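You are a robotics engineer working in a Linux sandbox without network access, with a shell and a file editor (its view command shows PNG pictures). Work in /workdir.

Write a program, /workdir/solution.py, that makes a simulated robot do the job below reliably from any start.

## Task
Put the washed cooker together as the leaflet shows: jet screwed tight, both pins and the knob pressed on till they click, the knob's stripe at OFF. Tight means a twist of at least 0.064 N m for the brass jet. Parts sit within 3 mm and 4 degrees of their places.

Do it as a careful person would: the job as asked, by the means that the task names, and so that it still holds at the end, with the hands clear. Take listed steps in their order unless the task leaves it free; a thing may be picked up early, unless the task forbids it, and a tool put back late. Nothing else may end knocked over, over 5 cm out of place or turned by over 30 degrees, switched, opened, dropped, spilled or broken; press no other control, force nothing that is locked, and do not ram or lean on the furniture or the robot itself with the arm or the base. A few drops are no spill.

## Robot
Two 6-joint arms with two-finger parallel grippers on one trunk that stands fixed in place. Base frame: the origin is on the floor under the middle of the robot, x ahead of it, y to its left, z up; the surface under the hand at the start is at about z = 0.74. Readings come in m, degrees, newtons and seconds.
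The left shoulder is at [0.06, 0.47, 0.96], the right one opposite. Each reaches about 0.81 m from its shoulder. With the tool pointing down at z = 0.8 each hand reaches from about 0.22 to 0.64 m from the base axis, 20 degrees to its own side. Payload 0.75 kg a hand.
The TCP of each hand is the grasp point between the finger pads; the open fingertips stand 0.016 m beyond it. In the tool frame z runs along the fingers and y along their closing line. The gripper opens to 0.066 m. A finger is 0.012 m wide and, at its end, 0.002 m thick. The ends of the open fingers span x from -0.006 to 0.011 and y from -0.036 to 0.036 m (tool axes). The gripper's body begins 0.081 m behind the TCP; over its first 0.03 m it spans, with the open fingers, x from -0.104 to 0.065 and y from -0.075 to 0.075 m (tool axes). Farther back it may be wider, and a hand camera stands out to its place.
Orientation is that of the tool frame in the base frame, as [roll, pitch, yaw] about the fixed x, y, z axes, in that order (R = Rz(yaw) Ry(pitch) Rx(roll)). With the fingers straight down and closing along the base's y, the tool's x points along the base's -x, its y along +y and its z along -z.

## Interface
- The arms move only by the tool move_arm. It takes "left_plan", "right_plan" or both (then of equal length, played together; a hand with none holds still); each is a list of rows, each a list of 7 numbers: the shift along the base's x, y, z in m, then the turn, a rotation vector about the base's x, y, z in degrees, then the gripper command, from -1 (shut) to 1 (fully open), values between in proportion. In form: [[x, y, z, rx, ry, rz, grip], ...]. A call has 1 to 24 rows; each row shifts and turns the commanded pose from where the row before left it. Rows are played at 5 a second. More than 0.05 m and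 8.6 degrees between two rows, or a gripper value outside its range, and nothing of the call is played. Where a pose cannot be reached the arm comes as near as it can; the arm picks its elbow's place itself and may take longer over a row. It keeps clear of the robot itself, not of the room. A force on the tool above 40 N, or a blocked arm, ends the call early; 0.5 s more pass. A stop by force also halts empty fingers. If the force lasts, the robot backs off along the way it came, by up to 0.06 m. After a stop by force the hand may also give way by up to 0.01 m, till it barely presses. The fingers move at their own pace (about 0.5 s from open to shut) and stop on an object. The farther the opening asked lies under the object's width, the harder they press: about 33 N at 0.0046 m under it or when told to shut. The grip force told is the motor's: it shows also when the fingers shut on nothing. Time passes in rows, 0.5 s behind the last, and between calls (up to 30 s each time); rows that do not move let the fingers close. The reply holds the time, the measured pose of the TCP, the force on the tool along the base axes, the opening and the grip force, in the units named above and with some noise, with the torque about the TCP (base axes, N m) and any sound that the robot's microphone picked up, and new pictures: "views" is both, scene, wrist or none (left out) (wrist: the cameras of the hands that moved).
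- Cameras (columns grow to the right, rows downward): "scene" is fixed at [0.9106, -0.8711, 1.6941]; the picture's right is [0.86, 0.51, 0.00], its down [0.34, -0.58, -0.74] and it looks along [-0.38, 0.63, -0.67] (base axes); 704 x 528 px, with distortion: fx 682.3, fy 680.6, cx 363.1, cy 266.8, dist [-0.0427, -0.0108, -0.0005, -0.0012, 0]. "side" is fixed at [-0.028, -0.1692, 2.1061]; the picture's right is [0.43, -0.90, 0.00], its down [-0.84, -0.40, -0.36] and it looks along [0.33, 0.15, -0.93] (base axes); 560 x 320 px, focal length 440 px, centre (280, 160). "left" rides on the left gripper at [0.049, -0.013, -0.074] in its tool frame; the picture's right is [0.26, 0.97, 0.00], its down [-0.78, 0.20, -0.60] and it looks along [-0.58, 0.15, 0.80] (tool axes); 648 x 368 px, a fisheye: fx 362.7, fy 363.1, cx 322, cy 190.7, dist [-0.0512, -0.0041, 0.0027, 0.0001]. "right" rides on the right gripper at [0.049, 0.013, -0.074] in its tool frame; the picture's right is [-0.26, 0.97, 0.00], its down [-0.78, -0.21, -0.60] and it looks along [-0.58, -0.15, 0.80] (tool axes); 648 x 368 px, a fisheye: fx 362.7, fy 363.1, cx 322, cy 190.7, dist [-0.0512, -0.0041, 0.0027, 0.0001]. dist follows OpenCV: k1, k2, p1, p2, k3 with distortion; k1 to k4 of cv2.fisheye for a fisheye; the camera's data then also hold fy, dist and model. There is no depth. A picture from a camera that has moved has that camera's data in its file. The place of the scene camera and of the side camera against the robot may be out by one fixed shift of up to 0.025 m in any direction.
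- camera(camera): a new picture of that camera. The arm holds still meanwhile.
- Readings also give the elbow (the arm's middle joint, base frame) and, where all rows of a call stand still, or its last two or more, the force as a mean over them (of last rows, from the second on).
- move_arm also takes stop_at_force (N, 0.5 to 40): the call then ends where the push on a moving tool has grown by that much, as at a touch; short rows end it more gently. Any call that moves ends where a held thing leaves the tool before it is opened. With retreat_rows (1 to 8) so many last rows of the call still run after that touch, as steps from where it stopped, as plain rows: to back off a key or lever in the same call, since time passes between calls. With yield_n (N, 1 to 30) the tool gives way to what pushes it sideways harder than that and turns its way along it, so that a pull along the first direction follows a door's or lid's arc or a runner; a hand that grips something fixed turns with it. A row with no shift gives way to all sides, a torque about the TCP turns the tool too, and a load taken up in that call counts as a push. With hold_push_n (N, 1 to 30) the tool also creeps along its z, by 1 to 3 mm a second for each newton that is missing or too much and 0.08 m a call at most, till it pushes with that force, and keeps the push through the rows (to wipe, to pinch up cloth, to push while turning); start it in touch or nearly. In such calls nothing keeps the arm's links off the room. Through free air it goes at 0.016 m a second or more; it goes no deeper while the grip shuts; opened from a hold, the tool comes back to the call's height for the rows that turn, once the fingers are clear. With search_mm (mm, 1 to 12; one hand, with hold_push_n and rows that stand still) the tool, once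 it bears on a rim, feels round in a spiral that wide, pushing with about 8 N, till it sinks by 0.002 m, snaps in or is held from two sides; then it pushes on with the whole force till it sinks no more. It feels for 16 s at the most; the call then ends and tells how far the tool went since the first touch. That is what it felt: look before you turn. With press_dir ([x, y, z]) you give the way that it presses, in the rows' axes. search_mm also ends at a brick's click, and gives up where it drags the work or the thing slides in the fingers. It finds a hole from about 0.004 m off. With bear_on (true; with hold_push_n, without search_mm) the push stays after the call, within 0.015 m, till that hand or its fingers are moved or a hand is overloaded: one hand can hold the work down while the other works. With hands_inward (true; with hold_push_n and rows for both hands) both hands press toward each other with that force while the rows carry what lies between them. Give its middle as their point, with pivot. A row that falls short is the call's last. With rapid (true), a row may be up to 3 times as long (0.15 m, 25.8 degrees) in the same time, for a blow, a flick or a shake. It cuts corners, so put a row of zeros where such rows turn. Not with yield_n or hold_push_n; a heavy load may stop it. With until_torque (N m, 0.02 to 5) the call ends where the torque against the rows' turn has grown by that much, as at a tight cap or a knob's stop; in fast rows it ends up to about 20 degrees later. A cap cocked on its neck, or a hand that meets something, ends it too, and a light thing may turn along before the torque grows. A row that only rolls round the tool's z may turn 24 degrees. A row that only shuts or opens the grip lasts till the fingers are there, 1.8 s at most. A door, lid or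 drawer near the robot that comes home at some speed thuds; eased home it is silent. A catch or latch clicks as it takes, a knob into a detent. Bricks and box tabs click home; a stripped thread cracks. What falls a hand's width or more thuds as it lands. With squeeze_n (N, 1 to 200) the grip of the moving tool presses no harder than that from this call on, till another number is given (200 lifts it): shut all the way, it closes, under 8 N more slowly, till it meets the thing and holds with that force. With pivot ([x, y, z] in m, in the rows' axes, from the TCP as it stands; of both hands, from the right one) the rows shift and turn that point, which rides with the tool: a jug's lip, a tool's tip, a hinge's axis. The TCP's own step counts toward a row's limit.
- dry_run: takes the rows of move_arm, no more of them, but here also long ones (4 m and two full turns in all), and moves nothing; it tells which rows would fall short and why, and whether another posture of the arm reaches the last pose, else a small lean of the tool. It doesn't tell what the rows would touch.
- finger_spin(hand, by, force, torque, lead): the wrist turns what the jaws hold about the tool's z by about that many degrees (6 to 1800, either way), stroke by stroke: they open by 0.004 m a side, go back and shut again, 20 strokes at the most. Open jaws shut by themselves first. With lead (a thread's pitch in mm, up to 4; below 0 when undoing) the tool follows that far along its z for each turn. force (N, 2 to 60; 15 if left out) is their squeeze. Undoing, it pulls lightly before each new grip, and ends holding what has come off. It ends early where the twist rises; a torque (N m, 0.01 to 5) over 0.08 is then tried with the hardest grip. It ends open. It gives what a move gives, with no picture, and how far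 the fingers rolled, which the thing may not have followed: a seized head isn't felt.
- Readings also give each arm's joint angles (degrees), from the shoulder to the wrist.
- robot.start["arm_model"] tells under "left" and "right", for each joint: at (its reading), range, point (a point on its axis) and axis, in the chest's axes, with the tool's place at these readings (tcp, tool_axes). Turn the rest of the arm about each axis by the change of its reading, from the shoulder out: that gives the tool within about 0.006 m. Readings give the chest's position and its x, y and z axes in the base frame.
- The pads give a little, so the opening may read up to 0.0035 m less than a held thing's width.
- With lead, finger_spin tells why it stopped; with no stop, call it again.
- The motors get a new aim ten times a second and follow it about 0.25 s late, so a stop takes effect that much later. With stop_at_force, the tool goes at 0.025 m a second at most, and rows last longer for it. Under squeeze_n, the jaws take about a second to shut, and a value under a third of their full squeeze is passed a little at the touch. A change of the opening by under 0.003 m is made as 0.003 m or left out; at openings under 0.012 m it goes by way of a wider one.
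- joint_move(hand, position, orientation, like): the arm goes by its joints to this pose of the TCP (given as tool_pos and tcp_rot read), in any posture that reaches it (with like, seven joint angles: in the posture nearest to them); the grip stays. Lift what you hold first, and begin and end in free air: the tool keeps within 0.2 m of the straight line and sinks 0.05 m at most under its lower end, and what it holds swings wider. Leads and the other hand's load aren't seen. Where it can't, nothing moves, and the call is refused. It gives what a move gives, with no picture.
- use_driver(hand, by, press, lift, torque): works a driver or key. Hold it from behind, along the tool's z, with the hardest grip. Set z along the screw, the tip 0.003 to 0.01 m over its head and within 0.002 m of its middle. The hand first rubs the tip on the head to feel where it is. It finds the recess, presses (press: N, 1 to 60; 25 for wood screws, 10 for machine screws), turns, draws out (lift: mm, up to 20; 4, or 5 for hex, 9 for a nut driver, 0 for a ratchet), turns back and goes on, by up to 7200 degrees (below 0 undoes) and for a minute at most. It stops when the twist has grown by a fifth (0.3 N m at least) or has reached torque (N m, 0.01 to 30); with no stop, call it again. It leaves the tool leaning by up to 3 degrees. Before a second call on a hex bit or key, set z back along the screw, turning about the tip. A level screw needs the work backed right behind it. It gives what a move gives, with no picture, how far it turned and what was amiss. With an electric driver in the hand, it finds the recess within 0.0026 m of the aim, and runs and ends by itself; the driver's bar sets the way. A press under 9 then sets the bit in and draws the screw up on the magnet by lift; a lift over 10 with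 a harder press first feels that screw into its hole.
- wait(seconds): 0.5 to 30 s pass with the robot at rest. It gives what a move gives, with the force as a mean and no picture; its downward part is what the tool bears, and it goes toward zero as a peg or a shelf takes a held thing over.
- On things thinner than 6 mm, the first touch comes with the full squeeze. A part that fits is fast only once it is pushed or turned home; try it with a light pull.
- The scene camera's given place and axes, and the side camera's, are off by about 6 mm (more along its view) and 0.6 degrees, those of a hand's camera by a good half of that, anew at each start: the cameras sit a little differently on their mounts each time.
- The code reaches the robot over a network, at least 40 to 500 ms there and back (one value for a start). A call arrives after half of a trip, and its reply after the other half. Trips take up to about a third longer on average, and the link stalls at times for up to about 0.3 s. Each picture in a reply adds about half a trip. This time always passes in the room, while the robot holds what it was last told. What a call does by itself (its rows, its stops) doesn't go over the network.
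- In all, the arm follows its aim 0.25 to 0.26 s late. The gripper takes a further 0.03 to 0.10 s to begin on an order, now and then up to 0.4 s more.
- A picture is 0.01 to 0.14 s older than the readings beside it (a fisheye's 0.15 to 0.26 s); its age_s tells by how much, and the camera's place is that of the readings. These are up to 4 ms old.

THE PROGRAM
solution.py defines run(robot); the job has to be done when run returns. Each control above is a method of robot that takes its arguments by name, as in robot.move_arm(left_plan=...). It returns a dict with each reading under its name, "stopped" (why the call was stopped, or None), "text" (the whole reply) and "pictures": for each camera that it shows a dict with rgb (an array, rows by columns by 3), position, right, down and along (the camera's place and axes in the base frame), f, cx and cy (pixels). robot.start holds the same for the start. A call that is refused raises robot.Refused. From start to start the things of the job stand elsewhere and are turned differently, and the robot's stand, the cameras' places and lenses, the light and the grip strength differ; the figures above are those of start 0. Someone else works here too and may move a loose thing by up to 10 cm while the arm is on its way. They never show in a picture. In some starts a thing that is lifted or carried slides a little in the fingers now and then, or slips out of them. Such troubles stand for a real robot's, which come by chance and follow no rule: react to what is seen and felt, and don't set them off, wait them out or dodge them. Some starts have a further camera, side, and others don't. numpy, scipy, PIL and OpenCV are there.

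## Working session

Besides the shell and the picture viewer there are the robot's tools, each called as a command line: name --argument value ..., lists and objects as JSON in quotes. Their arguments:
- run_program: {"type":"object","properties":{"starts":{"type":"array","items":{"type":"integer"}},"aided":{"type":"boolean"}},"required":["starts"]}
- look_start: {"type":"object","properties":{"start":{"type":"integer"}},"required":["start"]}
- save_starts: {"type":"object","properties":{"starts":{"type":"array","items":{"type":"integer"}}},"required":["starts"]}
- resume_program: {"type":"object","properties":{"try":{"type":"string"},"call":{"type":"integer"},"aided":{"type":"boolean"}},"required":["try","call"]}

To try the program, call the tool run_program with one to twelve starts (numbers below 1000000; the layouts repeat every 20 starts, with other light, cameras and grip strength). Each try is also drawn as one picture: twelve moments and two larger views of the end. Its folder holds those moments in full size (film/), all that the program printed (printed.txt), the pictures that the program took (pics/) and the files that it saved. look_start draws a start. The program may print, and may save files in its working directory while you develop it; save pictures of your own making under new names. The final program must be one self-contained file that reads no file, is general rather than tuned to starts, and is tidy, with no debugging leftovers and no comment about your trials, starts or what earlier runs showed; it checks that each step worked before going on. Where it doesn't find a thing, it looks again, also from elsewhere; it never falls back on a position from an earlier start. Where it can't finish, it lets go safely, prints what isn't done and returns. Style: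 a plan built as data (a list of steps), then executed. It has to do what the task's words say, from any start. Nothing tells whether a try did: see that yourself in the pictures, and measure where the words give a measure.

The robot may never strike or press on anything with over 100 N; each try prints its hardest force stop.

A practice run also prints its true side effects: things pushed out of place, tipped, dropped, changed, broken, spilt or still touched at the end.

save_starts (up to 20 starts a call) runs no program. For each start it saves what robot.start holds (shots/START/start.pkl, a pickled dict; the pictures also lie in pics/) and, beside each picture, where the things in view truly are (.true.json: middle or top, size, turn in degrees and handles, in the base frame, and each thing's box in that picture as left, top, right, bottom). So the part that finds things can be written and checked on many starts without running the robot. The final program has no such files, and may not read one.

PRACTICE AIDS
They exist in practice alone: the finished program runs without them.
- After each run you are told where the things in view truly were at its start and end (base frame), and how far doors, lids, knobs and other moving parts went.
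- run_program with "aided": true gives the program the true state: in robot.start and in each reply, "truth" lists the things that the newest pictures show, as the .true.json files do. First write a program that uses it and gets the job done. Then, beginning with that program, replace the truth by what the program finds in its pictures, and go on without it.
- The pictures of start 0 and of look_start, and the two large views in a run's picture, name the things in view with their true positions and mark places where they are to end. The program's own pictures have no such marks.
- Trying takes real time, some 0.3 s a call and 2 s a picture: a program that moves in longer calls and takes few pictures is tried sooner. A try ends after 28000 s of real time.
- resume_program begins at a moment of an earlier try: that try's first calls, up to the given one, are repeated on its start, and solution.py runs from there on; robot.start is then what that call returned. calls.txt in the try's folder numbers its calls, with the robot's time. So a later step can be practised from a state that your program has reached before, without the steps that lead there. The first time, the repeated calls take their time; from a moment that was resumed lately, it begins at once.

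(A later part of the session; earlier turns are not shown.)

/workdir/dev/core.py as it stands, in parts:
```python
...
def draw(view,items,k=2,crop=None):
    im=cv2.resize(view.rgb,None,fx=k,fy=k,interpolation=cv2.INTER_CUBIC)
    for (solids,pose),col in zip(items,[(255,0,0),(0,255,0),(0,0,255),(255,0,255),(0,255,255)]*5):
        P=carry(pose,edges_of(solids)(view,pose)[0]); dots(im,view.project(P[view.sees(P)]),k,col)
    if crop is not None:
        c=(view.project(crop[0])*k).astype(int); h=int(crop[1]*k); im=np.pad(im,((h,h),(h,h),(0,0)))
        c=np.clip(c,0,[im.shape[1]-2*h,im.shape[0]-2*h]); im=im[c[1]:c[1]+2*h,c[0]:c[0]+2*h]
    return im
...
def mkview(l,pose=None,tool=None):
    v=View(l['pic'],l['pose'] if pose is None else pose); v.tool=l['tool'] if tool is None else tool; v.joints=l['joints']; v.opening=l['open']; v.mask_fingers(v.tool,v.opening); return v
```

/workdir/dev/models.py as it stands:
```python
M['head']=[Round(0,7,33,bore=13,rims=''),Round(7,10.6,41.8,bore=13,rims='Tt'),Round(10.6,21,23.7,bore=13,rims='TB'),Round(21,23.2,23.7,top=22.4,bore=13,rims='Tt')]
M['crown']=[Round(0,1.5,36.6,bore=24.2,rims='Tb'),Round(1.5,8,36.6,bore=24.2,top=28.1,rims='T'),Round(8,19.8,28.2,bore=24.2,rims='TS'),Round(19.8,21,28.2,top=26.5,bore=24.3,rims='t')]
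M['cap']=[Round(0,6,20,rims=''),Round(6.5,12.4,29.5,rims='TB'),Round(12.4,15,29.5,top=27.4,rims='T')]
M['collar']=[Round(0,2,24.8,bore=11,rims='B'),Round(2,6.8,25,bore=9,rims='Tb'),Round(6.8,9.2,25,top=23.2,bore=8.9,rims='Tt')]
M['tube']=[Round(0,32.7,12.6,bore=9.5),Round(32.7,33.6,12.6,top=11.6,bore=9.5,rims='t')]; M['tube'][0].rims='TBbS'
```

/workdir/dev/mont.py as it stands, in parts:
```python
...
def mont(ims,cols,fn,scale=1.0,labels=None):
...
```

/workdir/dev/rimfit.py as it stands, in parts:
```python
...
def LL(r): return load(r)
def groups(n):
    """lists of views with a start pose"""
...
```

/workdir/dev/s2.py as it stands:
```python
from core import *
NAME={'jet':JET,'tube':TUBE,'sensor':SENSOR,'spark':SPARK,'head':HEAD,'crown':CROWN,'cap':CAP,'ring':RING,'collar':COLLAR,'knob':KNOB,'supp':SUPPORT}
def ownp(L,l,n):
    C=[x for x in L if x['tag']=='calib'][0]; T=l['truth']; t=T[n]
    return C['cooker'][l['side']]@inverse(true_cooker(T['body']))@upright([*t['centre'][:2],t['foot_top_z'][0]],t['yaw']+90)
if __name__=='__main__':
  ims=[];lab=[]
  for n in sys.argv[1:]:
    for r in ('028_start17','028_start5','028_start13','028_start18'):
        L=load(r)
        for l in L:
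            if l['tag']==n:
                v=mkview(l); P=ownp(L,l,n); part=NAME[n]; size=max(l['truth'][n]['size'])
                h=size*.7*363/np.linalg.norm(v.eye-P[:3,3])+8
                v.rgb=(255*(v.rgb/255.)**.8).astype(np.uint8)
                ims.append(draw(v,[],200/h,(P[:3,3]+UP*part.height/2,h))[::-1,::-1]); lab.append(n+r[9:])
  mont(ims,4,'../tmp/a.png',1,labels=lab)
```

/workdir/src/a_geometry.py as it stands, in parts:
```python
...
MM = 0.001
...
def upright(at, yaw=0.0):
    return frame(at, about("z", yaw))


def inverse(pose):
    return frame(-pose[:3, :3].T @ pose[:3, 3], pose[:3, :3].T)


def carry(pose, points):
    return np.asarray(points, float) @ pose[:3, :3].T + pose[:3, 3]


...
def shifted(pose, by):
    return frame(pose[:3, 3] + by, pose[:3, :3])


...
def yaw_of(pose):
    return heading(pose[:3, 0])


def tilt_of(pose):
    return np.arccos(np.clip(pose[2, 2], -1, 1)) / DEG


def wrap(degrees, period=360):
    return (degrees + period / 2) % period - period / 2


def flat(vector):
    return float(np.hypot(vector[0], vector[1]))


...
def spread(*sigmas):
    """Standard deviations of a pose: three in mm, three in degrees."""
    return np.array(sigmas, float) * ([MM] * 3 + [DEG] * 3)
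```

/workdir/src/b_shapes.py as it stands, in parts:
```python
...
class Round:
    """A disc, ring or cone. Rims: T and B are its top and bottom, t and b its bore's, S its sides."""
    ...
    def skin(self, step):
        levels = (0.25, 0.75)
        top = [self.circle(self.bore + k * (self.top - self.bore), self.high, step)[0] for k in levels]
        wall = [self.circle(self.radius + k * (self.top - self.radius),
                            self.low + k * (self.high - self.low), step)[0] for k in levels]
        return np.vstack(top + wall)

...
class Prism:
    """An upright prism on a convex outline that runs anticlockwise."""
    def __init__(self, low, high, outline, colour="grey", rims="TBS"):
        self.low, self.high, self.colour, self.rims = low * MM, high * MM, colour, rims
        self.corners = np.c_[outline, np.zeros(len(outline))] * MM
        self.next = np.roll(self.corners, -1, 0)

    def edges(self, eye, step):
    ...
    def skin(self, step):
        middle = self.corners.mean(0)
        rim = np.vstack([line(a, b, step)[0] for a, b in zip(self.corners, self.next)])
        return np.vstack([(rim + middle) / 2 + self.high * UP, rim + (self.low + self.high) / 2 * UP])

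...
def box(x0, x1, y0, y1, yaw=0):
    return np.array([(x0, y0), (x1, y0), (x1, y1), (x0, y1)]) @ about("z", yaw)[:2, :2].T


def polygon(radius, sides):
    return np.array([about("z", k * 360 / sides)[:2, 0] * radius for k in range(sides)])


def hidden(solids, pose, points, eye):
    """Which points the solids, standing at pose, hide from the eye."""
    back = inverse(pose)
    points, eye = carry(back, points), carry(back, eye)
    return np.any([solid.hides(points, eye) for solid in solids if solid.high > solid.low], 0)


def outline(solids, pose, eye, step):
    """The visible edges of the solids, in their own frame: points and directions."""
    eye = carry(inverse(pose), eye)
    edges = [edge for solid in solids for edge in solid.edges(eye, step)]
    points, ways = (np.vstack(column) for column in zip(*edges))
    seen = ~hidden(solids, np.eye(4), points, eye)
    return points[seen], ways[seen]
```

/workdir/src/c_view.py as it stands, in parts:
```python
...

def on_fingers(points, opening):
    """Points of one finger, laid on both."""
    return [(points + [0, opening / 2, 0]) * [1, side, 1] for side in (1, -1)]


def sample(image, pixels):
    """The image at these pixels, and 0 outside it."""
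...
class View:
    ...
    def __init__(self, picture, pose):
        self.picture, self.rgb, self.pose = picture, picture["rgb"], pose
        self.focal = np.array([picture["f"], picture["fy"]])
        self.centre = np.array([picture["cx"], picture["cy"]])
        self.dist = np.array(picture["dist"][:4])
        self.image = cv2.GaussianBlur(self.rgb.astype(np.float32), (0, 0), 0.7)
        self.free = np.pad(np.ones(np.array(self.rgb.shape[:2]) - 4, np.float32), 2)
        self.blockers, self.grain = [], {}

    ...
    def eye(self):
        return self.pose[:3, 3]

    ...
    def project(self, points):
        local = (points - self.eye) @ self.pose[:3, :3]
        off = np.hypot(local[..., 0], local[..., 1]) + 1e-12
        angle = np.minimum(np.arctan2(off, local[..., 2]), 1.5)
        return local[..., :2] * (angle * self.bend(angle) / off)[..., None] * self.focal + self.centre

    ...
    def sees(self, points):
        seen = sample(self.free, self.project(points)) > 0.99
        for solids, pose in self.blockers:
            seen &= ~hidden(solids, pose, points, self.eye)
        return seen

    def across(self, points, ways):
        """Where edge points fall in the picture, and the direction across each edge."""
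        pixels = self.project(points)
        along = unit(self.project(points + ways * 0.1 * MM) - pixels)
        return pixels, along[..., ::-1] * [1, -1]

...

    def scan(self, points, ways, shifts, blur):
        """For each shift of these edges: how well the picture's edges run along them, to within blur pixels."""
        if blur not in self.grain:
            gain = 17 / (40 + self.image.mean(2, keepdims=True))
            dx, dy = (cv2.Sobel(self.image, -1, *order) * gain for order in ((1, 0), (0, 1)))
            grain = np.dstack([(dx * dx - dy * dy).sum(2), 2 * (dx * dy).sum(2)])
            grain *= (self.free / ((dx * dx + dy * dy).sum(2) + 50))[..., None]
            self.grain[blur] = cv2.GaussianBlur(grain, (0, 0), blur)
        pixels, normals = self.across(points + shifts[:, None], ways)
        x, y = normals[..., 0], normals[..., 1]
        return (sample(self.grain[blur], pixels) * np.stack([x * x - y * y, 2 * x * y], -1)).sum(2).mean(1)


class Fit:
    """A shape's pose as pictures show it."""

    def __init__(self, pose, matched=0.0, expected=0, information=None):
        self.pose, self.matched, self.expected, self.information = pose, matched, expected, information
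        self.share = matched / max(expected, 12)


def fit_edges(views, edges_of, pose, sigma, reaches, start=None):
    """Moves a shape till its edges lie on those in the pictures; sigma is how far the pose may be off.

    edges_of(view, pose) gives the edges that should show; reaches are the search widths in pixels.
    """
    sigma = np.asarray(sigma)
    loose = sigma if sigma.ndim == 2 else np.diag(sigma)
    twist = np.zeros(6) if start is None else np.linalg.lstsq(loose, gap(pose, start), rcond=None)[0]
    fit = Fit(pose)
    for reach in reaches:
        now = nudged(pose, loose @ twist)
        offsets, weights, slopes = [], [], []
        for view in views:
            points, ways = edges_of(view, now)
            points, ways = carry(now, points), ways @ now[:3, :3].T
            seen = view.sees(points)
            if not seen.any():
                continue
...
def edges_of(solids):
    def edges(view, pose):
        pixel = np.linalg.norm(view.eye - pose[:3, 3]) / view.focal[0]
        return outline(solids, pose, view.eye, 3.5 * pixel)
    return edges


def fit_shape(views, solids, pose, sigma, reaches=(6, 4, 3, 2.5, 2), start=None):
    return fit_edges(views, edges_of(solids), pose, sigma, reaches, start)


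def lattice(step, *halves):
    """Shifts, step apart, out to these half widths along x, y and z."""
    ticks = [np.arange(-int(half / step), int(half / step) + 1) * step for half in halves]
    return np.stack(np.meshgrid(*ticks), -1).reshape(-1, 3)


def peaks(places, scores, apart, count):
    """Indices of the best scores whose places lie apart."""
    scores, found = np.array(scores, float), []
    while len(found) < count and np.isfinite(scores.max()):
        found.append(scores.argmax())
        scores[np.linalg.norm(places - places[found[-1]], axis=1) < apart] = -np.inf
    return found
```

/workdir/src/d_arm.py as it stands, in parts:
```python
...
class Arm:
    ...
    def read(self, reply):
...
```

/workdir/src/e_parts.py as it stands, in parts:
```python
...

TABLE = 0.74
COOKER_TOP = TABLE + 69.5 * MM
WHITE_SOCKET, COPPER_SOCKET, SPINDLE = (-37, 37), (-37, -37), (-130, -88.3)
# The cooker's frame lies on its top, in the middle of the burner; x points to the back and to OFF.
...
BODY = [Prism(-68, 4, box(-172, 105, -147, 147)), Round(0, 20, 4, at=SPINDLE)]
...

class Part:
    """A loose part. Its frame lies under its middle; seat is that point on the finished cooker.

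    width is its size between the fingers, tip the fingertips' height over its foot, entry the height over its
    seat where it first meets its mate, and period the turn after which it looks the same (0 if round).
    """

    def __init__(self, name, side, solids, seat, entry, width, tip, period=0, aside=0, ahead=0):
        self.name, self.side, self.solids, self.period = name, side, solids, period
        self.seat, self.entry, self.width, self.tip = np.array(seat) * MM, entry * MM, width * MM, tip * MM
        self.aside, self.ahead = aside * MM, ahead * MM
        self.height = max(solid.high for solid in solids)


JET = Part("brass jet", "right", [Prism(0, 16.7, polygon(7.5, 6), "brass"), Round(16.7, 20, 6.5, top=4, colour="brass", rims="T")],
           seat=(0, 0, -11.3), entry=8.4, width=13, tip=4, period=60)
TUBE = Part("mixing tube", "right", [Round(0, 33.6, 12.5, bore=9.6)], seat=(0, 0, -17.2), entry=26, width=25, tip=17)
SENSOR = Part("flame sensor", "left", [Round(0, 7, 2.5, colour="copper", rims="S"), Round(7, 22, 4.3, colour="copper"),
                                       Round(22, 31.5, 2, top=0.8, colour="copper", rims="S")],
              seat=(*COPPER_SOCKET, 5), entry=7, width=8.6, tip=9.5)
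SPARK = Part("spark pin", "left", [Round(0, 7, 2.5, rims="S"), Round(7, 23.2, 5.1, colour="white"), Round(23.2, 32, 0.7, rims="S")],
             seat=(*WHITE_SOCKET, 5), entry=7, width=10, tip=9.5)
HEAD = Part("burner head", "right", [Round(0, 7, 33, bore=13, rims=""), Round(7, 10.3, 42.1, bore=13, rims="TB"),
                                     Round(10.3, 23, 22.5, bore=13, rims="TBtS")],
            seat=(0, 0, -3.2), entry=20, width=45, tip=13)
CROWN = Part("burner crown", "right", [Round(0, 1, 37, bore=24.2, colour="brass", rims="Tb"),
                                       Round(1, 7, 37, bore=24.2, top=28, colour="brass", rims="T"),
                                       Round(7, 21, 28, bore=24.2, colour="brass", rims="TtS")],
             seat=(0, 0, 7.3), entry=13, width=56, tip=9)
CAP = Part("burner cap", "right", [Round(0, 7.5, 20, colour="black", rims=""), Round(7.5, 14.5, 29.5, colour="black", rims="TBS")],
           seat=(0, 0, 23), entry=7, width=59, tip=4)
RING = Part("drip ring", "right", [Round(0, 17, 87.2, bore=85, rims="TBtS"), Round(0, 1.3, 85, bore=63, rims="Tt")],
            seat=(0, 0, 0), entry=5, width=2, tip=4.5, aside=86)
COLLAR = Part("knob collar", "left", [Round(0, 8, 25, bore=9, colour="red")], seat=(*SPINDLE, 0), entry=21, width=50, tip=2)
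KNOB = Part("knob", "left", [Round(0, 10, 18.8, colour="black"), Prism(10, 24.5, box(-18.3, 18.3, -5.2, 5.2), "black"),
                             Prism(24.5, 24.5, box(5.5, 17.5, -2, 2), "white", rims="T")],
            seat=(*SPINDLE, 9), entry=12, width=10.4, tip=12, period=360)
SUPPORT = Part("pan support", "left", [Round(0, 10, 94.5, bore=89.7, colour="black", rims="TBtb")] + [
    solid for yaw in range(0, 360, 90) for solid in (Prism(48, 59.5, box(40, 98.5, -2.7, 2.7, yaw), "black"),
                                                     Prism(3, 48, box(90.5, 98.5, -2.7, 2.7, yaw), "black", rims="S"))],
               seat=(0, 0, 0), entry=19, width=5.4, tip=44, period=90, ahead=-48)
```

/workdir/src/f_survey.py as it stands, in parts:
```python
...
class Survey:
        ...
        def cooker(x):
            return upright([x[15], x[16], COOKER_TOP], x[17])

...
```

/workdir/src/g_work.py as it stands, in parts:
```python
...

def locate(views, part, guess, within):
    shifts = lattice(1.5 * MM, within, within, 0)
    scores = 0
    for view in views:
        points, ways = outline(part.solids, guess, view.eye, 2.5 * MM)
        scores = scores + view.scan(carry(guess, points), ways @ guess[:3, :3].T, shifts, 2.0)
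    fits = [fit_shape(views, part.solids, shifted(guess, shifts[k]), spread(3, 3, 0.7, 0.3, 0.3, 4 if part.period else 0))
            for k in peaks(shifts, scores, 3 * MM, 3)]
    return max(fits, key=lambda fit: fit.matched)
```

```bash
cd /workdir/runs; cat 022_start0/log.txt | cut -c1-210 | head -60; ls 022_start0
```

```text
tube lean 34
tube look1 [ 0.9 -1.1 -0.1  0.1  0.2  0. ] 0.57
  [191] hover miss [ 0.1 -0.1 -0.4 -0.2  0.  -0.2] F [-8.5 -1.2  2.3] T [-6. 11. -4.] open 46.9 0.0
tube look2 [ 0.  -1.2  1.5  0.3  0.4  0. ] 0.56
  [193] down miss [ 0.6 -0.5  0.5 -0.   0.2 -0.2] F [-3.2 -0.4  2.2] T [-4. 14.  0.] open 46.9 0.1
tube look3 [-0.5 -0.1  0.6 -0.2  0.5 -0. ] 0.59
  [196] closed miss [ 2.  -1.3  0.8 -0.1 -0.2 -0.4] F [-2.7 -1.2  3.5] T [-4.  9. -1.] open 23.4 33.1
  [199] lifted miss [-1.3 -1.1 -2.  -0.1  0.4  0.2] F [-1.8  0.6 -4.2] T [  3. -11.  -3.] open 23.5 33.1
tube held [ 0.6 -0.2  0.1 -0.5  0.9  0. ] 0.8 truth [ 0.5  0.7 -1.2] 0
tube held [ 0.6  0.2 -0.  -1.2  0.5 -0. ] 0.78 truth [-0.  -0.2  1.1] 1
cooker refit [-0.2 -0.4  0.2 -0.2 -0.1 -0.2] 111 0.51
checkpoint tube call 204
   h 28 foot [ 2.  -0.4 30.3] F [1.6 2.6 2.2] tube truth in cooker [ 1.3  1.4 13.5] top 48.5 yaw 40.0 tilt 1 23.4
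   h 24 foot [ 2.6 -0.5 25.9] F [0.4 2.2 2.3] tube truth in cooker [1.3 1.4 9.5] top 44.5 yaw 40.0 tilt 1 23.4
   h 20 foot [ 2.4 -0.7 22.9] F [2.  2.6 2. ] tube truth in cooker [1.3 1.4 6.5] top 41.5 yaw 40.0 tilt 1 23.4
   h 16 foot [ 1.1 -1.  16.7] F [-3.8 -3.8  1.5] tube truth in cooker [1.3 0.4 0.5] top 34.5 yaw 40.0 tilt 1 23.4
   h 12 foot [ 2.3 -1.1 15.2] F [1.2 1.7 3.4] tube truth in cooker [ 2.3  1.4 -1.5] top 33.5 yaw 40.0 tilt 1 23.4
   h 9 foot [ 2.3 -1.3 11.6] F [-0.2 -1.1  2.9] tube truth in cooker [ 2.3  0.4 -4.5] top 29.5 yaw 40.0 tilt 1 23.4
   h 6 foot [ 2.5 -1.   8.8] F [0.2 0.5 2.6] tube truth in cooker [ 2.3  1.4 -7.5] top 27.5 yaw 40.0 tilt 1 23.4
   h 3 foot [ 2.6 -1.   7.1] F [-2.5 -2.6  4.2] tube truth in cooker [ 2.3  1.4 -8.5] top 25.5 yaw 39.0 tilt 1 23.4
   h 0 foot [ 2.9 -1.   6.7] F [-3.1 -3.3  5.5] tube truth in cooker [ 2.3  1.4 -9.5] top 25.5 yaw 39.0 tilt 0 23.4
   h -2 foot [ 3.1 -0.9  6. ] F [0.5 1.4 7. ] tube truth in cooker [  2.3   1.4 -10.5] top 24.5 yaw 38.0 tilt 2 23.4
   h -4 foot [ 3.5 -0.7  4.6] F [-0.8  0.4  5.7] tube truth in cooker [  1.3   1.4 -12.5] top 23.5 yaw 37.0 tilt 4 23.2
released tube truth in cooker [  0.3   0.3 -16.5] top 17.5 yaw 38.0 tilt 0
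left tube truth in cooker [  0.3   0.3 -16.5] top 17.5 yaw 38.0 tilt 0 [0.495, 0.034, 0.785]
cooker resight [ 0.3  0.  -0.4  0.  -0.2 -0.1] 242 0.55
sensor lean 20
sensor look1 [ 1.5 -0.4 -0.   0.   0.  -0. ] 0.84
  [235] hover miss [ 0.   0.2 -0.1  0.   0.1  0. ] F [-3.1  3.2  2.4] T [ 5.  9. -1.] open 30.7 0.0
sensor look2 [ 1.6 -0.2  0.1  0.1 -0.   0. ] 0.77
  [237] down miss [-0.6 -0.3 -0.8  0.   0.2 -0.2] F [0.6 0.  2.6] T [12. 15.  7.] open 30.7 0.0
sensor look3 [-0.6  0.6  1.   0.   0.   0. ] 0.78
  [240] closed miss [-0.3 -0.2 -0.9  0.3  0.  -0.7] F [-0.3  1.6  4.5] T [ 6.  9. -1.] open 7.6 33.0
  [243] lifted miss [-1.4 -0.5 -1.3  0.2  0.2 -0.2] F [ 1.   0.3 -4.3] T [-7. -6. -6.] open 7.6 32.9
sensor held [ 0.3  0.1  0.4 -0.7 -0.2 -0. ] 0.72 truth [-0.3  0.8 -0.6] 0
sensor held [ 0.2  0.2  0.4 -0.   0.3  0. ] 0.79 truth [0.4 0.5 2. ] 0
cooker refit [-0.9  0.2 -0.9  0.1  0.  -0.1] 165 0.44
checkpoint sensor call 248
  [254] settled miss [-0.5  0.2 -0.9  0.1 -0.2  0.2] F [-7.7 10.   0.7] T [ 6.  5. -5.] open 7.6 33.2
  try 0 aim [0. 0.] foot [-1.1  0.1  5.1] sensor truth in cooker [-38.9 -34.8  10.5] top 44.5 yaw 177.0 tilt 9
landed True
checkpoint sensor_in call 255
  push 3 foot [-1.3  0.1  3.4] F [-0.5  1.3  8.3] sensor truth in cooker [-38.9 -34.8   9.5] top 42.5 yaw 177.0 tilt 9 [] 7.6
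  call 257 {'heard': 'snap'}
  push 6 foot [-0.9 -0.1  0.7] F [-5.7  8.   7.5] sensor truth in cooker [-38.8 -35.8   6.5] top 39.5 yaw 177.0 tilt 8 ['heard: snap'] 7.6
  push 9 foot [-1.1  0.1 -0. ] F [ 4.2 -3.9 11.2] sensor truth in cooker [-37.8 -35.7   5.5] top 39.5 yaw 177.0 tilt 8 [] 7.6
  push 12 foot [-1.1  0.1  0. ] F [ 0.2  1.8 12.3] sensor truth in cooker [-37.8 -35.7   5.5] top 39.5 yaw 178.0 tilt 8 [] 7.6
  push 15 foot [-1.2  0.1  0. ] F [ 2.1  0.3 14.2] sensor truth in cooker [-37.8 -35.7   5.5] top 39.5 yaw 178.0 tilt 8 [] 7.6
  push 18 foot [-1.2  0.1  0. ] F [ 0.2  3.2 14.7] sensor truth in cooker [-37.8 -35.7   5.5] top 39.5 yaw 178.0 tilt 8 [] 7.6
  push 21 foot [-1.3  0.2 -0.2] F [ 7.6 -5.7 18.8] sensor truth in cooker [-37.8 -35.7   5.5] top 39.5 yaw 178.0 tilt 8 [] 7.6
  push 24 foot [-1.3  0.2 -0. ] F [ 7.9 -4.4 21.3] sensor truth in cooker [-37.8 -35.7   5.5] top 39.5 yaw 178.0 tilt 8 [] 7.6
  push 27 foot [-1.4  0.2 -0. ] F [ 4.3 -0.2 22.3] sensor truth in cooker [-37.8 -35.7   5.5] top 39.5 yaw 178.0 tilt 8 [] 7.6
released sensor truth in cooker [-37.8 -35.7   5.5] top 39.5 yaw 178.0 tilt 8
left sensor truth in cooker [-37.8 -35.7   5.5] top 39.5 yaw 178.0 tilt 8 [0.495, 0.034, 0.785]
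calls.txt
cp_sensor.pkl
cp_sensor_in.pkl
cp_tube.pkl
film
film.png
log.pkl
log.txt
moves.pkl
pics
printed.txt
solution.py
```

```bash
cd /workdir && python3 - <<'E'
s=open('src/e_parts.py').read()
head=s[:s.index('class Part:')]
parts='''class Part:
    """A loose part. Its frame lies under its middle; seat is that point on the finished cooker.

    entry is its height over the seat where it first meets its mate, width its size between the fingers, tip the
    fingertips' height over its foot, and period the turn after which it looks the same (0 if it is round).
    """

    def __init__(self, name, side, solids, seat, entry, width, tip, period=0, aside=0, ahead=0, stands=TRAY):
        self.name, self.side, self.solids, self.period, self.stands = name, side, solids, period, stands
        self.seat, self.entry, self.width, self.tip = np.array(seat) * MM, entry * MM, width * MM, tip * MM
        self.aside, self.ahead = aside * MM, ahead * MM
        self.height = max(solid.high for solid in solids)
        self.radius = max(solid.radius for solid in solids)


JET = Part("brass jet", "right", [
    Prism(0, 16.7, polygon(7.5, 6), "brass"), Round(16.7, 20, 6.5, top=3.8, colour="brass", rims="T")],
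    seat=(0, 0, -11.3), entry=8.4, width=13, tip=4, period=60)
TUBE = Part("mixing tube", "right", [Round(0, 33.4, 12.5, bore=9.5, colour="steel")],
            seat=(0, 0, -17.4), entry=27, width=25, tip=19)
SENSOR = Part("flame sensor", "left", [
    Round(0, 7, 2.5, colour=None, rims=""), Round(7, 21.9, 4.3, colour="copper"),
    Round(21.9, 31.5, 2, top=0.8, colour="copper", rims="S")],
    seat=(*COPPER_SOCKET, 5), entry=7, width=8.6, tip=11, stands=BLOCK)
SPARK = Part("spark pin", "left", [
    Round(0, 7.5, 2.5, colour=None, rims=""), Round(7.5, 23.1, 5.2, colour="white"),
    Round(23.1, 32, 0.7, colour=None, rims="S")],
    seat=(*WHITE_SOCKET, 5), entry=7, width=10, tip=11, stands=BLOCK)
HEAD = Part("burner head", "right", [
    Round(0, 7, 33, bore=13, colour=None, rims=""), Round(7, 10.8, 41.7, bore=12.8, rims="Tt"),
    Round(10.8, 21, 23.7, bore=12.8, rims="TB"), Round(21, 23.2, 23.7, top=22.5, bore=13, rims="Tt")],
    seat=(0, 0, -2.6), entry=19, width=47, tip=13)
CROWN = Part("burner crown", "right", [
    Round(0, 1.6, 36.5, bore=24.4, colour=None, rims="Tb"), Round(1.6, 7.5, 36.5, 24.4, 28.1, colour="brass", rims="T"),
    Round(7.5, 19.8, 28.2, bore=24.3, colour=None, rims="TS"), Round(19.8, 20.6, 28.2, 24.3, 26.5, colour="brass", rims="t")],
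    seat=(0, 0, 8.3), entry=13, width=56, tip=9)
CAP = Part("burner cap", "right", [
    Round(0, 6.2, 21, colour=None, rims=""), Round(6.2, 12.4, 29.5, colour=None, rims="TB"),
    Round(12.4, 15, 29.5, top=27.4, colour="black", rims="T")],
    seat=(0, 0, 23), entry=6, width=59, tip=4)
RING = Part("drip ring", "right", [
    Round(0, 17, 87.2, bore=84.7, rims="TBtS"), Round(0, 1.4, 85, bore=63.2, rims="Tt")],
    seat=(0, 0, 0), entry=5, width=2, tip=4.5, aside=86)
COLLAR = Part("knob collar", "left", [
    Round(0, 2, 24.7, bore=11, colour=None, rims="B"), Round(2, 6.7, 25, bore=9, colour="red", rims="Tb"),
    Round(6.7, 9.2, 25, top=23.3, bore=8.85, colour="red", rims="Tt")],
    seat=(*SPINDLE, 0), entry=21, width=50, tip=2)
KNOB = Part("knob", "left", [
    Round(0, 9.8, 18.8, colour="black"), Prism(9.8, 24.5, box(-18.3, 18.3, -5.2, 5.2), "black"),
    Prism(24.5, 24.5, box(4.3, 16.8, -1.9, 1.9), "white", rims="T")],
    seat=(*SPINDLE, 9.2), entry=11, width=10.4, tip=13, period=360)
SUPPORT = Part("pan support", "left", [Round(0.5, 10.3, 94.4, bore=89.2, colour="black", rims="TBtb")] + [
    solid for yaw in range(0, 360, 90) for solid in (Prism(48, 59.5, box(40, 98.5, -2.7, 2.7, yaw), "black"),
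                                                     Prism(3, 48, box(90.5, 98.5, -2.7, 2.7, yaw), None, rims="S"))],
    seat=(0, 0, 0), entry=19, width=5.4, tip=44, period=90, ahead=-48)
PARTS = [RING, SUPPORT, HEAD, CROWN, CAP, COLLAR, KNOB, TUBE, JET, SENSOR, SPARK]
'''
head=head.replace("TABLE = 0.74\n","TABLE = 0.74\nTRAY, BLOCK = TABLE + 4 * MM, TABLE + 9 * MM    # where the feet of the parts and of the pins stand\n")
open('src/e_parts.py','w').write(head+parts)
s=open('src/b_shapes.py').read()
s=s.replace("        self.next = np.roll(self.corners, -1, 0)\n","        self.next, self.radius = np.roll(self.corners, -1, 0), np.linalg.norm(self.corners, axis=1).max()\n")
open('src/b_shapes.py','w').write(s)
E
cd dev; cat > col.py <<'E'
from rimfit import *
def feats(c):
    s=c.sum(-1)+20
    return np.stack([(c[...,0]-c[...,2])/s,(c[...,0]-c[...,1])/s,c.mean(-1)],-1)
for n,part in NAME.items():
    out={}
    for vs,P in groups(n):
        f=locate(vs,part.solids,P)
        if f.share<.4: continue
        for v in vs:
            white=np.percentile(v.image.mean(2),90)
            for s in part.solids:
                if s.colour is None: continue
                p=s.skin(3*MM); ok=~hidden(part.solids,np.eye(4),p,carry(inverse(f.pose),v.eye)); p=carry(f.pose,p); ok&=v.sees(p)
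                if ok.sum()>2: out.setdefault(s.colour,[]).append(np.median(feats(sample(v.image,v.project(p[ok])))/[1,1,white],0))
    for c,a in out.items(): a=np.array(a); print(n,c,len(a),'min',a.min(0),'med',np.median(a,0),'max',a.max(0))
for r in ('028_start17','028_start5','028_start13','028_start18'):
    for l in LL(r):
        if l['tag'] in('spark','jet'):
            v=mkview(l); white=np.percentile(v.image.mean(2),90); F=(feats(v.image)/[1,1,white])[v.free>0]; w=F[:,0]>.08; print(r,l['tag'],'wood',np.median(F[w],0),'tray',np.median(F[~w&(F[:,2]>.7)],0))
E
python3 col.py
```

```text
jet brass 14 min [0.1 0.  0.5] med [0.2 0.1 0.6] max [0.3 0.1 0.8]
tube steel 6 min [-0.  -0.   0.7] med [-0.  -0.   0.9] max [ 0.  -0.   0.9]
sensor copper 14 min [0.1 0.1 0.3] med [0.3 0.2 0.4] max [0.4 0.2 0.7]
spark white 7 min [-0.  -0.   0.9] med [-0.  -0.   0.9] max [0. 0. 1.]
head grey 27 min [-0.  -0.   0.4] med [-0.  -0.   0.7] max [-0.  -0.   0.8]
crown brass 18 min [0.2 0.  0.4] med [0.3 0.1 0.6] max [0.3 0.1 0.7]
cap black 11 min [-0.  -0.   0.2] med [-0.  -0.   0.3] max [-0.  -0.   0.9]
ring grey 18 min [-0.  -0.   0.5] med [-0.  -0.   0.7] max [0.  0.  0.8]
collar red 18 min [0.1 0.1 0.3] med [0.2 0.2 0.5] max [0.4 0.4 0.5]
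knob black 18 min [-0.1 -0.   0.2] med [-0.  -0.   0.3] max [-0.  -0.   0.4]
knob white 9 min [-0.  -0.   0.9] med [-0. -0.  1.] max [-0.  -0.   1.1]
supp black 43 min [-0.1 -0.   0.2] med [-0.  -0.   0.3] max [0.  0.  0.6]
028_start17 spark wood [0.1 0.1 0.4] tray [-0.  -0.   0.9]
028_start17 jet wood [0.1 0.1 0.7] tray [-0. -0.  1.]
028_start5 spark wood [0.2 0.1 0.5] tray [-0.  -0.   0.9]
028_start5 jet wood [0.2 0.1 0.6] tray [-0.  -0.   0.9]
028_start13 spark wood [0.2 0.1 0.4] tray [-0.  -0.   0.9]
028_start13 jet wood [0.1 0.1 0.6] tray [-0. -0.  1.]
028_start18 spark wood [0.2 0.1 0.5] tray [-0.  -0.   0.9]
028_start18 jet wood [0.1 0.1 0.7] tray [-0.  -0.   0.9]
```

```bash
cd /workdir/dev; sed -i 's/(c\[...,0\]-c\[...,2\])\/s/(c[...,1]-c[...,2])\/s/; s/^def feats/np.set_printoptions(precision=3)\ndef feats/' col.py; python3 col.py
```

```text
jet brass 14 min [0.126 0.022 0.513] med [0.175 0.062 0.583] max [0.228 0.077 0.765]
tube steel 6 min [-0.023 -0.021  0.742] med [-0.015 -0.017  0.865] max [ 0.005 -0.002  0.908]
sensor copper 14 min [0.038 0.079 0.32 ] med [0.106 0.187 0.446] max [0.124 0.239 0.675]
spark white 7 min [-0.012 -0.018  0.885] med [-0.009 -0.017  0.947] max [0.003 0.    0.991]
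head grey 27 min [-0.024 -0.024  0.365] med [-0.019 -0.019  0.719] max [-0.01  -0.004  0.815]
crown brass 18 min [0.134 0.042 0.441] med [0.216 0.068 0.551] max [0.238 0.097 0.712]
cap black 11 min [-0.028 -0.027  0.202] med [-0.023 -0.02   0.317] max [-0.009 -0.004  0.938]
ring grey 18 min [-0.024 -0.024  0.467] med [-0.015 -0.018  0.676] max [-0.006  0.003  0.777]
collar red 18 min [-0.019  0.098  0.335] med [-0.009  0.204  0.453] max [0.01  0.371 0.522]
knob black 18 min [-0.04  -0.032  0.195] med [-0.023 -0.026  0.296] max [ 0.004 -0.009  0.402]
knob white 9 min [-0.016 -0.021  0.874] med [-0.011 -0.015  1.02 ] max [-0.    -0.001  1.086]
supp black 43 min [-0.048 -0.036  0.19 ] med [-0.027 -0.02   0.295] max [0.004 0.002 0.568]
028_start17 spark wood [0.083 0.07  0.374] tray [-0.013 -0.023  0.942]
028_start17 jet wood [0.085 0.058 0.697] tray [0.    0.    0.821]
028_start5 spark wood [0.097 0.076 0.54 ] tray [ 0.003 -0.008  0.934]
028_start5 jet wood [0.093 0.065 0.634] tray [ 0.001 -0.014  0.95 ]
028_start13 spark wood [0.084 0.087 0.432] tray [-0.009 -0.008  0.923]
028_start13 jet wood [0.087 0.071 0.621] tray [-0.005 -0.011  0.955]
028_start18 spark wood [0.085 0.088 0.445] tray [-0.012 -0.009  0.922]
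028_start18 jet wood [0.084 0.086 0.628] tray [-0.01  -0.002  0.874]
```

```bash
cd /workdir && python3 - <<'E'
s=open('src/c_view.py').read()
s=s.replace('''

def on_fingers(''','''
# For each colour: the least and the most yellowness, redness and brightness that it shows.
COLOURS = dict(brass=[(0.125, 0, 0.2), (1, 0.13, 2)], copper=[(0.03, 0.12, 0.1), (0.16, 1, 2)],
               red=[(-0.06, 0.09, 0.1), (0.04, 1, 2)], white=[(-0.05, -0.05, 0.72), (0.05, 0.04, 2)],
               grey=[(-0.06, -0.06, 0.25), (0.04, 0.03, 0.92)], black=[(-0.08, -0.08, -1), (0.05, 0.04, 0.6)],
               steel=[(-0.06, -0.06, 0.2), (0.11, 0.09, 2)], enamel=[(-0.08, -0.08, -1), (0.05, 0.04, 0.85)])


def on_fingers(''',1)
s=s.replace("self.blockers, self.grain = [], {}","self.blockers, self.maps = [], {}")
a=s.index("    def scan(self"); b=s.index("class Fit:")
s=s[:a]+'''    def scan(self, points, ways, shifts, blur):
        """For each shift of these edges: how well the picture's edges run along them, to within blur pixels."""
        if blur not in self.maps:
            gain = 17 / (40 + self.image.mean(2, keepdims=True))
            dx, dy = (cv2.Sobel(self.image, -1, *order) * gain for order in ((1, 0), (0, 1)))
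            grain = np.dstack([(dx * dx - dy * dy).sum(2), 2 * (dx * dy).sum(2)])
            grain *= (self.free / ((dx * dx + dy * dy).sum(2) + 50))[..., None]
            self.maps[blur] = cv2.GaussianBlur(grain, (0, 0), blur)
        x, y = self.across(points + shifts.mean(0), ways)[1].T
        grain = sample(self.maps[blur], self.project(points + shifts[:, None]))
        return (grain * np.c_[x * x - y * y, 2 * x * y]).sum(2).mean(1)

    def tint(self, colour):
        """How well each pixel has this colour, from 0 to 1."""
        if colour not in self.maps:
            red, green, blue = self.image.transpose(2, 0, 1)
            total = red + green + blue + 20
            tones = np.dstack([(green - blue) / total, (red - green) / total, total / np.percentile(total, 90)])
            low, high = np.array(COLOURS[colour])
            inside = np.minimum(tones - low, high - tones) / [0.03, 0.03, 0.2] + 0.5
            self.maps[colour] = (np.clip(inside, 0, 1).prod(2) * self.free).astype(np.float32)
        return self.maps[colour]

    def colour_match(self, solids, pose, shifts=np.zeros((1, 3))):
        """For each shift of the solids: how well the picture has their colours."""
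        found, shown = 0, 1e-3
        for solid in solids:
            if solid.colour:
                points = carry(pose, solid.skin(max(3 * MM, solid.radius / 2)))
                points = points[~hidden(solids, pose, points, self.eye)]
                if len(points):
                    pixels = self.project(points + shifts[:, None])
                    found = found + sample(self.tint(solid.colour), pixels).sum(1)
                    shown = shown + sample(self.free, pixels).sum(1)
        return found / shown + np.zeros(len(shifts))


'''+s[b:]
s=s.replace('''        self.share = matched / max(expected, 12)
''','''        self.share = self.merit = matched / max(expected, 12)
''')
open('src/c_view.py','w').write(s)
s=open('src/e_parts.py').read()
s=s.replace('top=27.4, colour="black"','top=27.4, colour="enamel"')
open('src/e_parts.py','w').write(s)
s=open('src/g_work.py').read()
s=s[:s.index("def locate(")].rstrip()+"\n"
open('src/g_work.py','w').write(s)
open('src/f_zfind.py','w').write('''

# ---------------------------------------------------------------- finding parts

def judge(views, part, fit):
    """Rates a fit by its edges, its colours and how much of the part shows."""
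    whole = max(len(edges_of(part.solids)(view, fit.pose)[0]) for view in views)
    colour = max(view.colour_match(part.solids, fit.pose)[0] for view in views)
    fit.merit = fit.share * min(1, 0.3 + colour) * min(1, 2 * fit.expected / whole)
    return fit


def refine(views, part, pose, rise=1.5):
    """Fits a part that rests near this pose, trying each way it can be turned."""
    if part.period and tilt_of(pose) < 45:
        shifts, guesses = lattice(1 * MM, 3 * MM, 3 * MM, 0), []
        for yaw in np.arange(0, part.period, max(3, part.period / 36)):
            turned = pose @ upright((0, 0, 0), yaw)
            points, ways = edges_of(part.solids)(views[-1], turned)
            scores = views[-1].scan(carry(turned, points), ways @ turned[:3, :3].T, shifts, 1.0)
            guesses.append(np.r_[shifts[scores.argmax()], yaw, scores.max()])
        guesses = np.array(guesses)
        starts = [shifted(pose @ upright((0, 0, 0), guesses[k, 3]), guesses[k, :3])
                  for k in peaks(guesses[:, 3:4], guesses[:, 4], part.period / 5, 3)]
    else:
        starts = [pose]
    sigma = spread(3, 3, rise, 0.3, 0.3, 5 if part.period or tilt_of(pose) > 45 else 0)
    return max((judge(views, part, fit_shape(views, part.solids, start, sigma, (4, 3, 2.5, 2))) for start in starts),
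               key=lambda fit: fit.merit)


def spot(view, part, guess, within):
    """The best match for a part in one picture, among poses level with the guess and within reach of it."""
    half, guesses = min(within, 45 * MM), []
    for tile in lattice(2 * half, within + half - MM, within + half - MM, 0):
        pose = shifted(guess, tile)
        pixel = np.linalg.norm(view.eye - pose[:3, 3]) / view.focal[0]
        shifts = lattice(2.5 * pixel, half, half, 0)
        shifts = shifts[view.sees(carry(pose, [0, 0, part.height]) + shifts) | (part.radius > 30 * MM)]
        if len(shifts) and pixel < 1.7 * MM and view.sees(carry(pose, lattice(half, half, half, 0))).any():
            points, ways = outline(part.solids, pose, view.eye, max(4 * pixel, part.radius / 6))
            scores = view.scan(carry(pose, points), ways @ pose[:3, :3].T, shifts, 1.6)
            scores *= 0.3 + view.colour_match(part.solids, pose, shifts)
            guesses += [np.r_[tile + shifts[k], scores[k]] for k in peaks(shifts, scores, 6 * MM, 2)]
    guesses = np.array(guesses).reshape(-1, 4)
    fits = [refine([view], part, shifted(guess, guesses[k, :3]))
            for k in peaks(guesses[:, :3], guesses[:, 3], 6 * MM, min(4, len(guesses)))]
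    return max(fits, key=lambda fit: fit.merit, default=Fit(guess))
''')
s=open('src/c_view.py').read()
s=s.replace("    while len(found) < count and np.isfinite(scores.max()):","    while len(found) < count and np.isfinite(scores).any():")
open('src/c_view.py','w').write(s)
E
cd dev; cat > d1.py <<'E'
from rimfit import *
import time
np.set_printoptions(precision=1)
for r in sys.argv[1].split(','):
    L=LL(r); C=[x for x in L if x['tag']=='calib'][0]
    for side in ('left','right'):
        ls=[l for l in L if l['tag']=='survey' and l['side']==side]; vs=[mkview(l) for l in ls]
        for v in vs: v.blockers=[(BODY,C['cooker'][side])]
        for n,part in NAME.items():
            if part.side!=side or (len(sys.argv)>2 and n not in sys.argv[2:]): continue
            P=ownp(L,[l for l in L if l['tag']==n][0],n); t=time.time(); o=''
            for v in vs:
                f=spot(v,part,upright([.5,.33 if side=='left' else -.33,part.stands]),.35); e=flat(f.pose[:3,3]-P[:3,3])*1e3
                o+=f' | {f.merit:.2f} '+(f'ok {e:3.0f} {wrap(yaw_of(f.pose)-yaw_of(P),part.period) if part.period else 0:4.0f}' if e<12 else 'FALSE      ')
            print(r[9:],f'{n:7}',o,f'{time.time()-t:.1f}s')
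E
python3 d1.py 028_start17,028_start5,028_start13,028_start18
```

```text
17 sensor   | 0.80 ok   2    0 | 0.70 ok   3    0 | 0.15 FALSE       | 0.17 FALSE       1.5s
17 spark    | 0.72 ok   2    0 | 0.32 FALSE       | 0.33 FALSE       | 0.43 FALSE       1.0s
17 collar   | 0.73 ok   3    0 | 0.78 ok   4    0 | 0.15 FALSE       | 0.16 FALSE       2.0s
17 knob     | 0.47 FALSE       | 0.65 ok   3    3 | 0.30 FALSE       | 0.41 FALSE       3.0s
17 supp     | 0.67 ok   4   -0 | 0.69 ok   5    0 | 0.35 ok   8   -2 | 0.66 ok   2   -0 10.6s
17 jet      | 0.55 FALSE       | 0.54 FALSE       | 0.16 FALSE       | 0.14 FALSE       2.4s
17 tube     | 0.67 FALSE       | 0.46 FALSE       | 0.40 FALSE       | 0.61 FALSE       1.3s
17 head     | 0.67 ok   2    0 | 0.74 ok   3    0 | 0.19 FALSE       | 0.50 FALSE       3.0s
17 crown    | 0.64 ok   2    0 | 0.88 ok   3    0 | 0.07 FALSE       | 0.14 FALSE       2.8s
17 cap      | 0.82 ok   2    0 | 0.88 ok   2    0 | 0.15 FALSE       | 0.61 FALSE       1.6s
17 ring     | 0.47 ok   1    0 | 0.64 ok   2    0 | 0.66 ok   3    0 | 0.57 ok   2    0 3.5s
5 sensor   | 0.82 ok   1    0 | 0.80 ok   2    0 | 0.18 FALSE       | 0.19 FALSE       1.4s
5 spark    | 0.83 ok   1    0 | 0.91 ok   1    0 | 0.31 FALSE       | 0.52 FALSE       1.0s
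5 collar   | 0.87 ok   0    0 | 0.78 ok   1    0 | 0.13 FALSE       | 0.24 FALSE       2.1s
5 knob     | 0.81 ok   1   -0 | 0.78 ok   2    0 | 0.35 FALSE       | 0.51 FALSE       3.3s
5 supp     | 0.76 ok   2    0 | 0.74 ok   3    0 | 0.79 ok   2    0 | 0.78 ok   1    0 10.5s
5 jet      | 0.77 ok   2   10 | 0.84 ok   3   -5 | 0.84 ok   3    9 | 0.82 ok   2    7 2.4s
5 tube     | 0.46 FALSE       | 0.82 ok   9    0 | 0.83 ok   6    0 | 0.66 FALSE       1.3s
5 head     | 0.72 ok   1    0 | 0.78 ok   3    0 | 0.26 FALSE       | 0.47 FALSE       3.5s
5 crown    | 0.91 ok   3    0 | 0.83 ok   4    0 | 0.09 FALSE       | 0.15 FALSE       3.2s
5 cap      | 0.86 ok   1    0 | 0.79 ok   3    0 | 0.40 FALSE       | 0.62 FALSE       1.7s
5 ring     | 0.70 ok   0    0 | 0.72 ok   3    0 | 0.75 ok   3    0 | 0.76 ok   1    0 3.4s
13 sensor   | 0.78 ok   1    0 | 0.76 ok   1    0 | 0.16 FALSE       | 0.18 FALSE       1.5s
13 spark    | 0.71 ok   0    0 | 0.68 ok   1    0 | 0.49 FALSE       | 0.33 FALSE       1.2s
13 collar   | 0.80 ok   0    0 | 0.79 ok   1    0 | 0.12 FALSE       | 0.20 FALSE       2.1s
13 knob     | 0.74 ok   0    5 | 0.73 ok   1   -0 | 0.40 FALSE       | 0.41 FALSE       3.4s
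13 supp     | 0.68 ok   1    0 | 0.66 ok   2    1 | 0.70 ok   2    0 | 0.68 ok   0    0 11.2s
13 jet      | 0.73 ok   2   -4 | 0.75 ok   2   19 | 0.88 ok   2  -22 | 0.84 ok   2    1 2.5s
13 tube     | 0.64 ok   2    0 | 0.70 ok   2    0 | 0.84 ok   2    0 | 0.88 ok   2    0 1.3s
13 head     | 0.59 ok   2    0 | 0.78 ok   2    0 | 0.32 FALSE       | 0.56 FALSE       3.1s
13 crown    | 0.78 ok   3    0 | 0.87 ok   3    0 | 0.11 FALSE       | 0.14 FALSE       2.9s
13 cap      | 0.87 ok   2    0 | 0.78 ok   2    0 | 0.29 FALSE       | 0.53 FALSE       1.6s
13 ring     | 0.66 ok   2    0 | 0.69 ok   1    0 | 0.83 ok   2    0 | 0.58 ok   2    0 3.2s
18 sensor   | 0.84 ok   1    0 | 0.91 ok   2    0 | 0.31 FALSE       | 0.21 FALSE       1.5s
18 spark    | 0.88 ok   2    0 | 0.74 ok   2    0 | 0.37 FALSE       | 0.42 FALSE       1.1s
18 collar   | 0.18 FALSE       | 0.83 ok   2    0 | 0.12 FALSE       | 0.18 FALSE       2.0s
18 knob     | 0.65 ok   2   -3 | 0.70 ok   2  -17 | 0.29 FALSE       | 0.44 FALSE       3.2s
18 supp     | 0.74 ok   0    0 | 0.74 ok   1    1 | 0.76 ok   2    1 | 0.72 ok   2    0 9.9s
18 jet      | 0.54 FALSE       | 0.83 ok   2   -1 | 0.11 FALSE       | 0.22 FALSE       2.4s
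18 tube     | 0.67 FALSE       | 0.75 ok   2    0 | 0.79 ok   2    0 | 0.92 ok   1    0 1.2s
18 head     | 0.75 ok   1    0 | 0.79 ok   2    0 | 0.32 FALSE       | 0.52 FALSE       2.9s
18 crown    | 0.85 ok   1    0 | 0.84 ok   1    0 | 0.08 FALSE       | 0.14 FALSE       3.2s
18 cap      | 0.86 ok   1    0 | 0.87 ok   2    0 | 0.24 FALSE       | 0.65 FALSE       1.8s
18 ring     | 0.64 ok   2    0 | 0.54 ok   3    0 | 0.69 ok   2    0 | 0.77 ok   1    0 3.5s
```

```bash
cd /workdir && python3 - <<'E'
s=open('src/e_parts.py').read()
s=s.replace('''[Round(0, 33.4, 12.5, bore=9.5, colour="steel")],
            seat''','''[
    Round(0, 33.4, 12.5, bore=9.5, colour=None), Round(33.4, 33.4, 9.5, colour="shade", rims="")],
    seat''')
open('src/e_parts.py','w').write(s)
s=open('src/c_view.py').read()
s=s.replace("steel=[(-0.06, -0.06, 0.2), (0.11, 0.09, 2)]","shade=[(-0.08, -0.08, -1), (0.12, 0.1, 0.55)]")
open('src/c_view.py','w').write(s)
E
cd dev; cat > d2.py <<'E'
from rimfit import *
ims=[];lab=[]
for r in sys.argv[1].split(','):
    L=LL(r); C=[x for x in L if x['tag']=='calib'][0]
    for side in ('left','right'):
        ls=[l for l in L if l['tag']=='survey' and l['side']==side]; vs=[mkview(l) for l in ls]
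        for v in vs: v.blockers=[(BODY,C['cooker'][side])]
        for n,part in NAME.items():
            if part.side!=side or n not in sys.argv[2:]: continue
            P=ownp(L,[l for l in L if l['tag']==n][0],n); o=[]
            for v in vs:
                f=spot(v,part,upright([.5,.33 if side=='left' else -.33,part.stands]),.35); e=flat(f.pose[:3,3]-P[:3,3])*1e3; o.append(round(f.merit,2)*(1 if e<12 else -1))
                if e>12 and f.merit>.42: ims.append(draw(v,[(part.solids,f.pose)],2.5,(f.pose[:3,3],50))[::-1,::-1]); lab.append(f'{r[9:]} {n} {f.merit:.2f}')
            print(r,n,np.array(o).tolist())
mont(ims,7,'../tmp/a.png',1,labels=lab)
E
python3 d2.py 028_start17,028_start5,028_start13,028_start18 jet tube cap head knob spark | grep -E "tube|jet"
```

```text
028_start17 jet [-0.55, -0.54, -0.16, -0.14]
028_start17 tube [-0.59, -0.46, -0.24, -0.55]
028_start5 jet [0.77, 0.84, 0.84, 0.82]
028_start5 tube [-0.45, 0.78, 0.81, -0.58]
028_start13 jet [0.73, 0.75, 0.88, 0.84]
028_start13 tube [0.64, 0.69, 0.74, 0.84]
028_start18 jet [-0.54, 0.83, -0.11, -0.22]
028_start18 tube [-0.63, 0.68, 0.71, 0.8]
```

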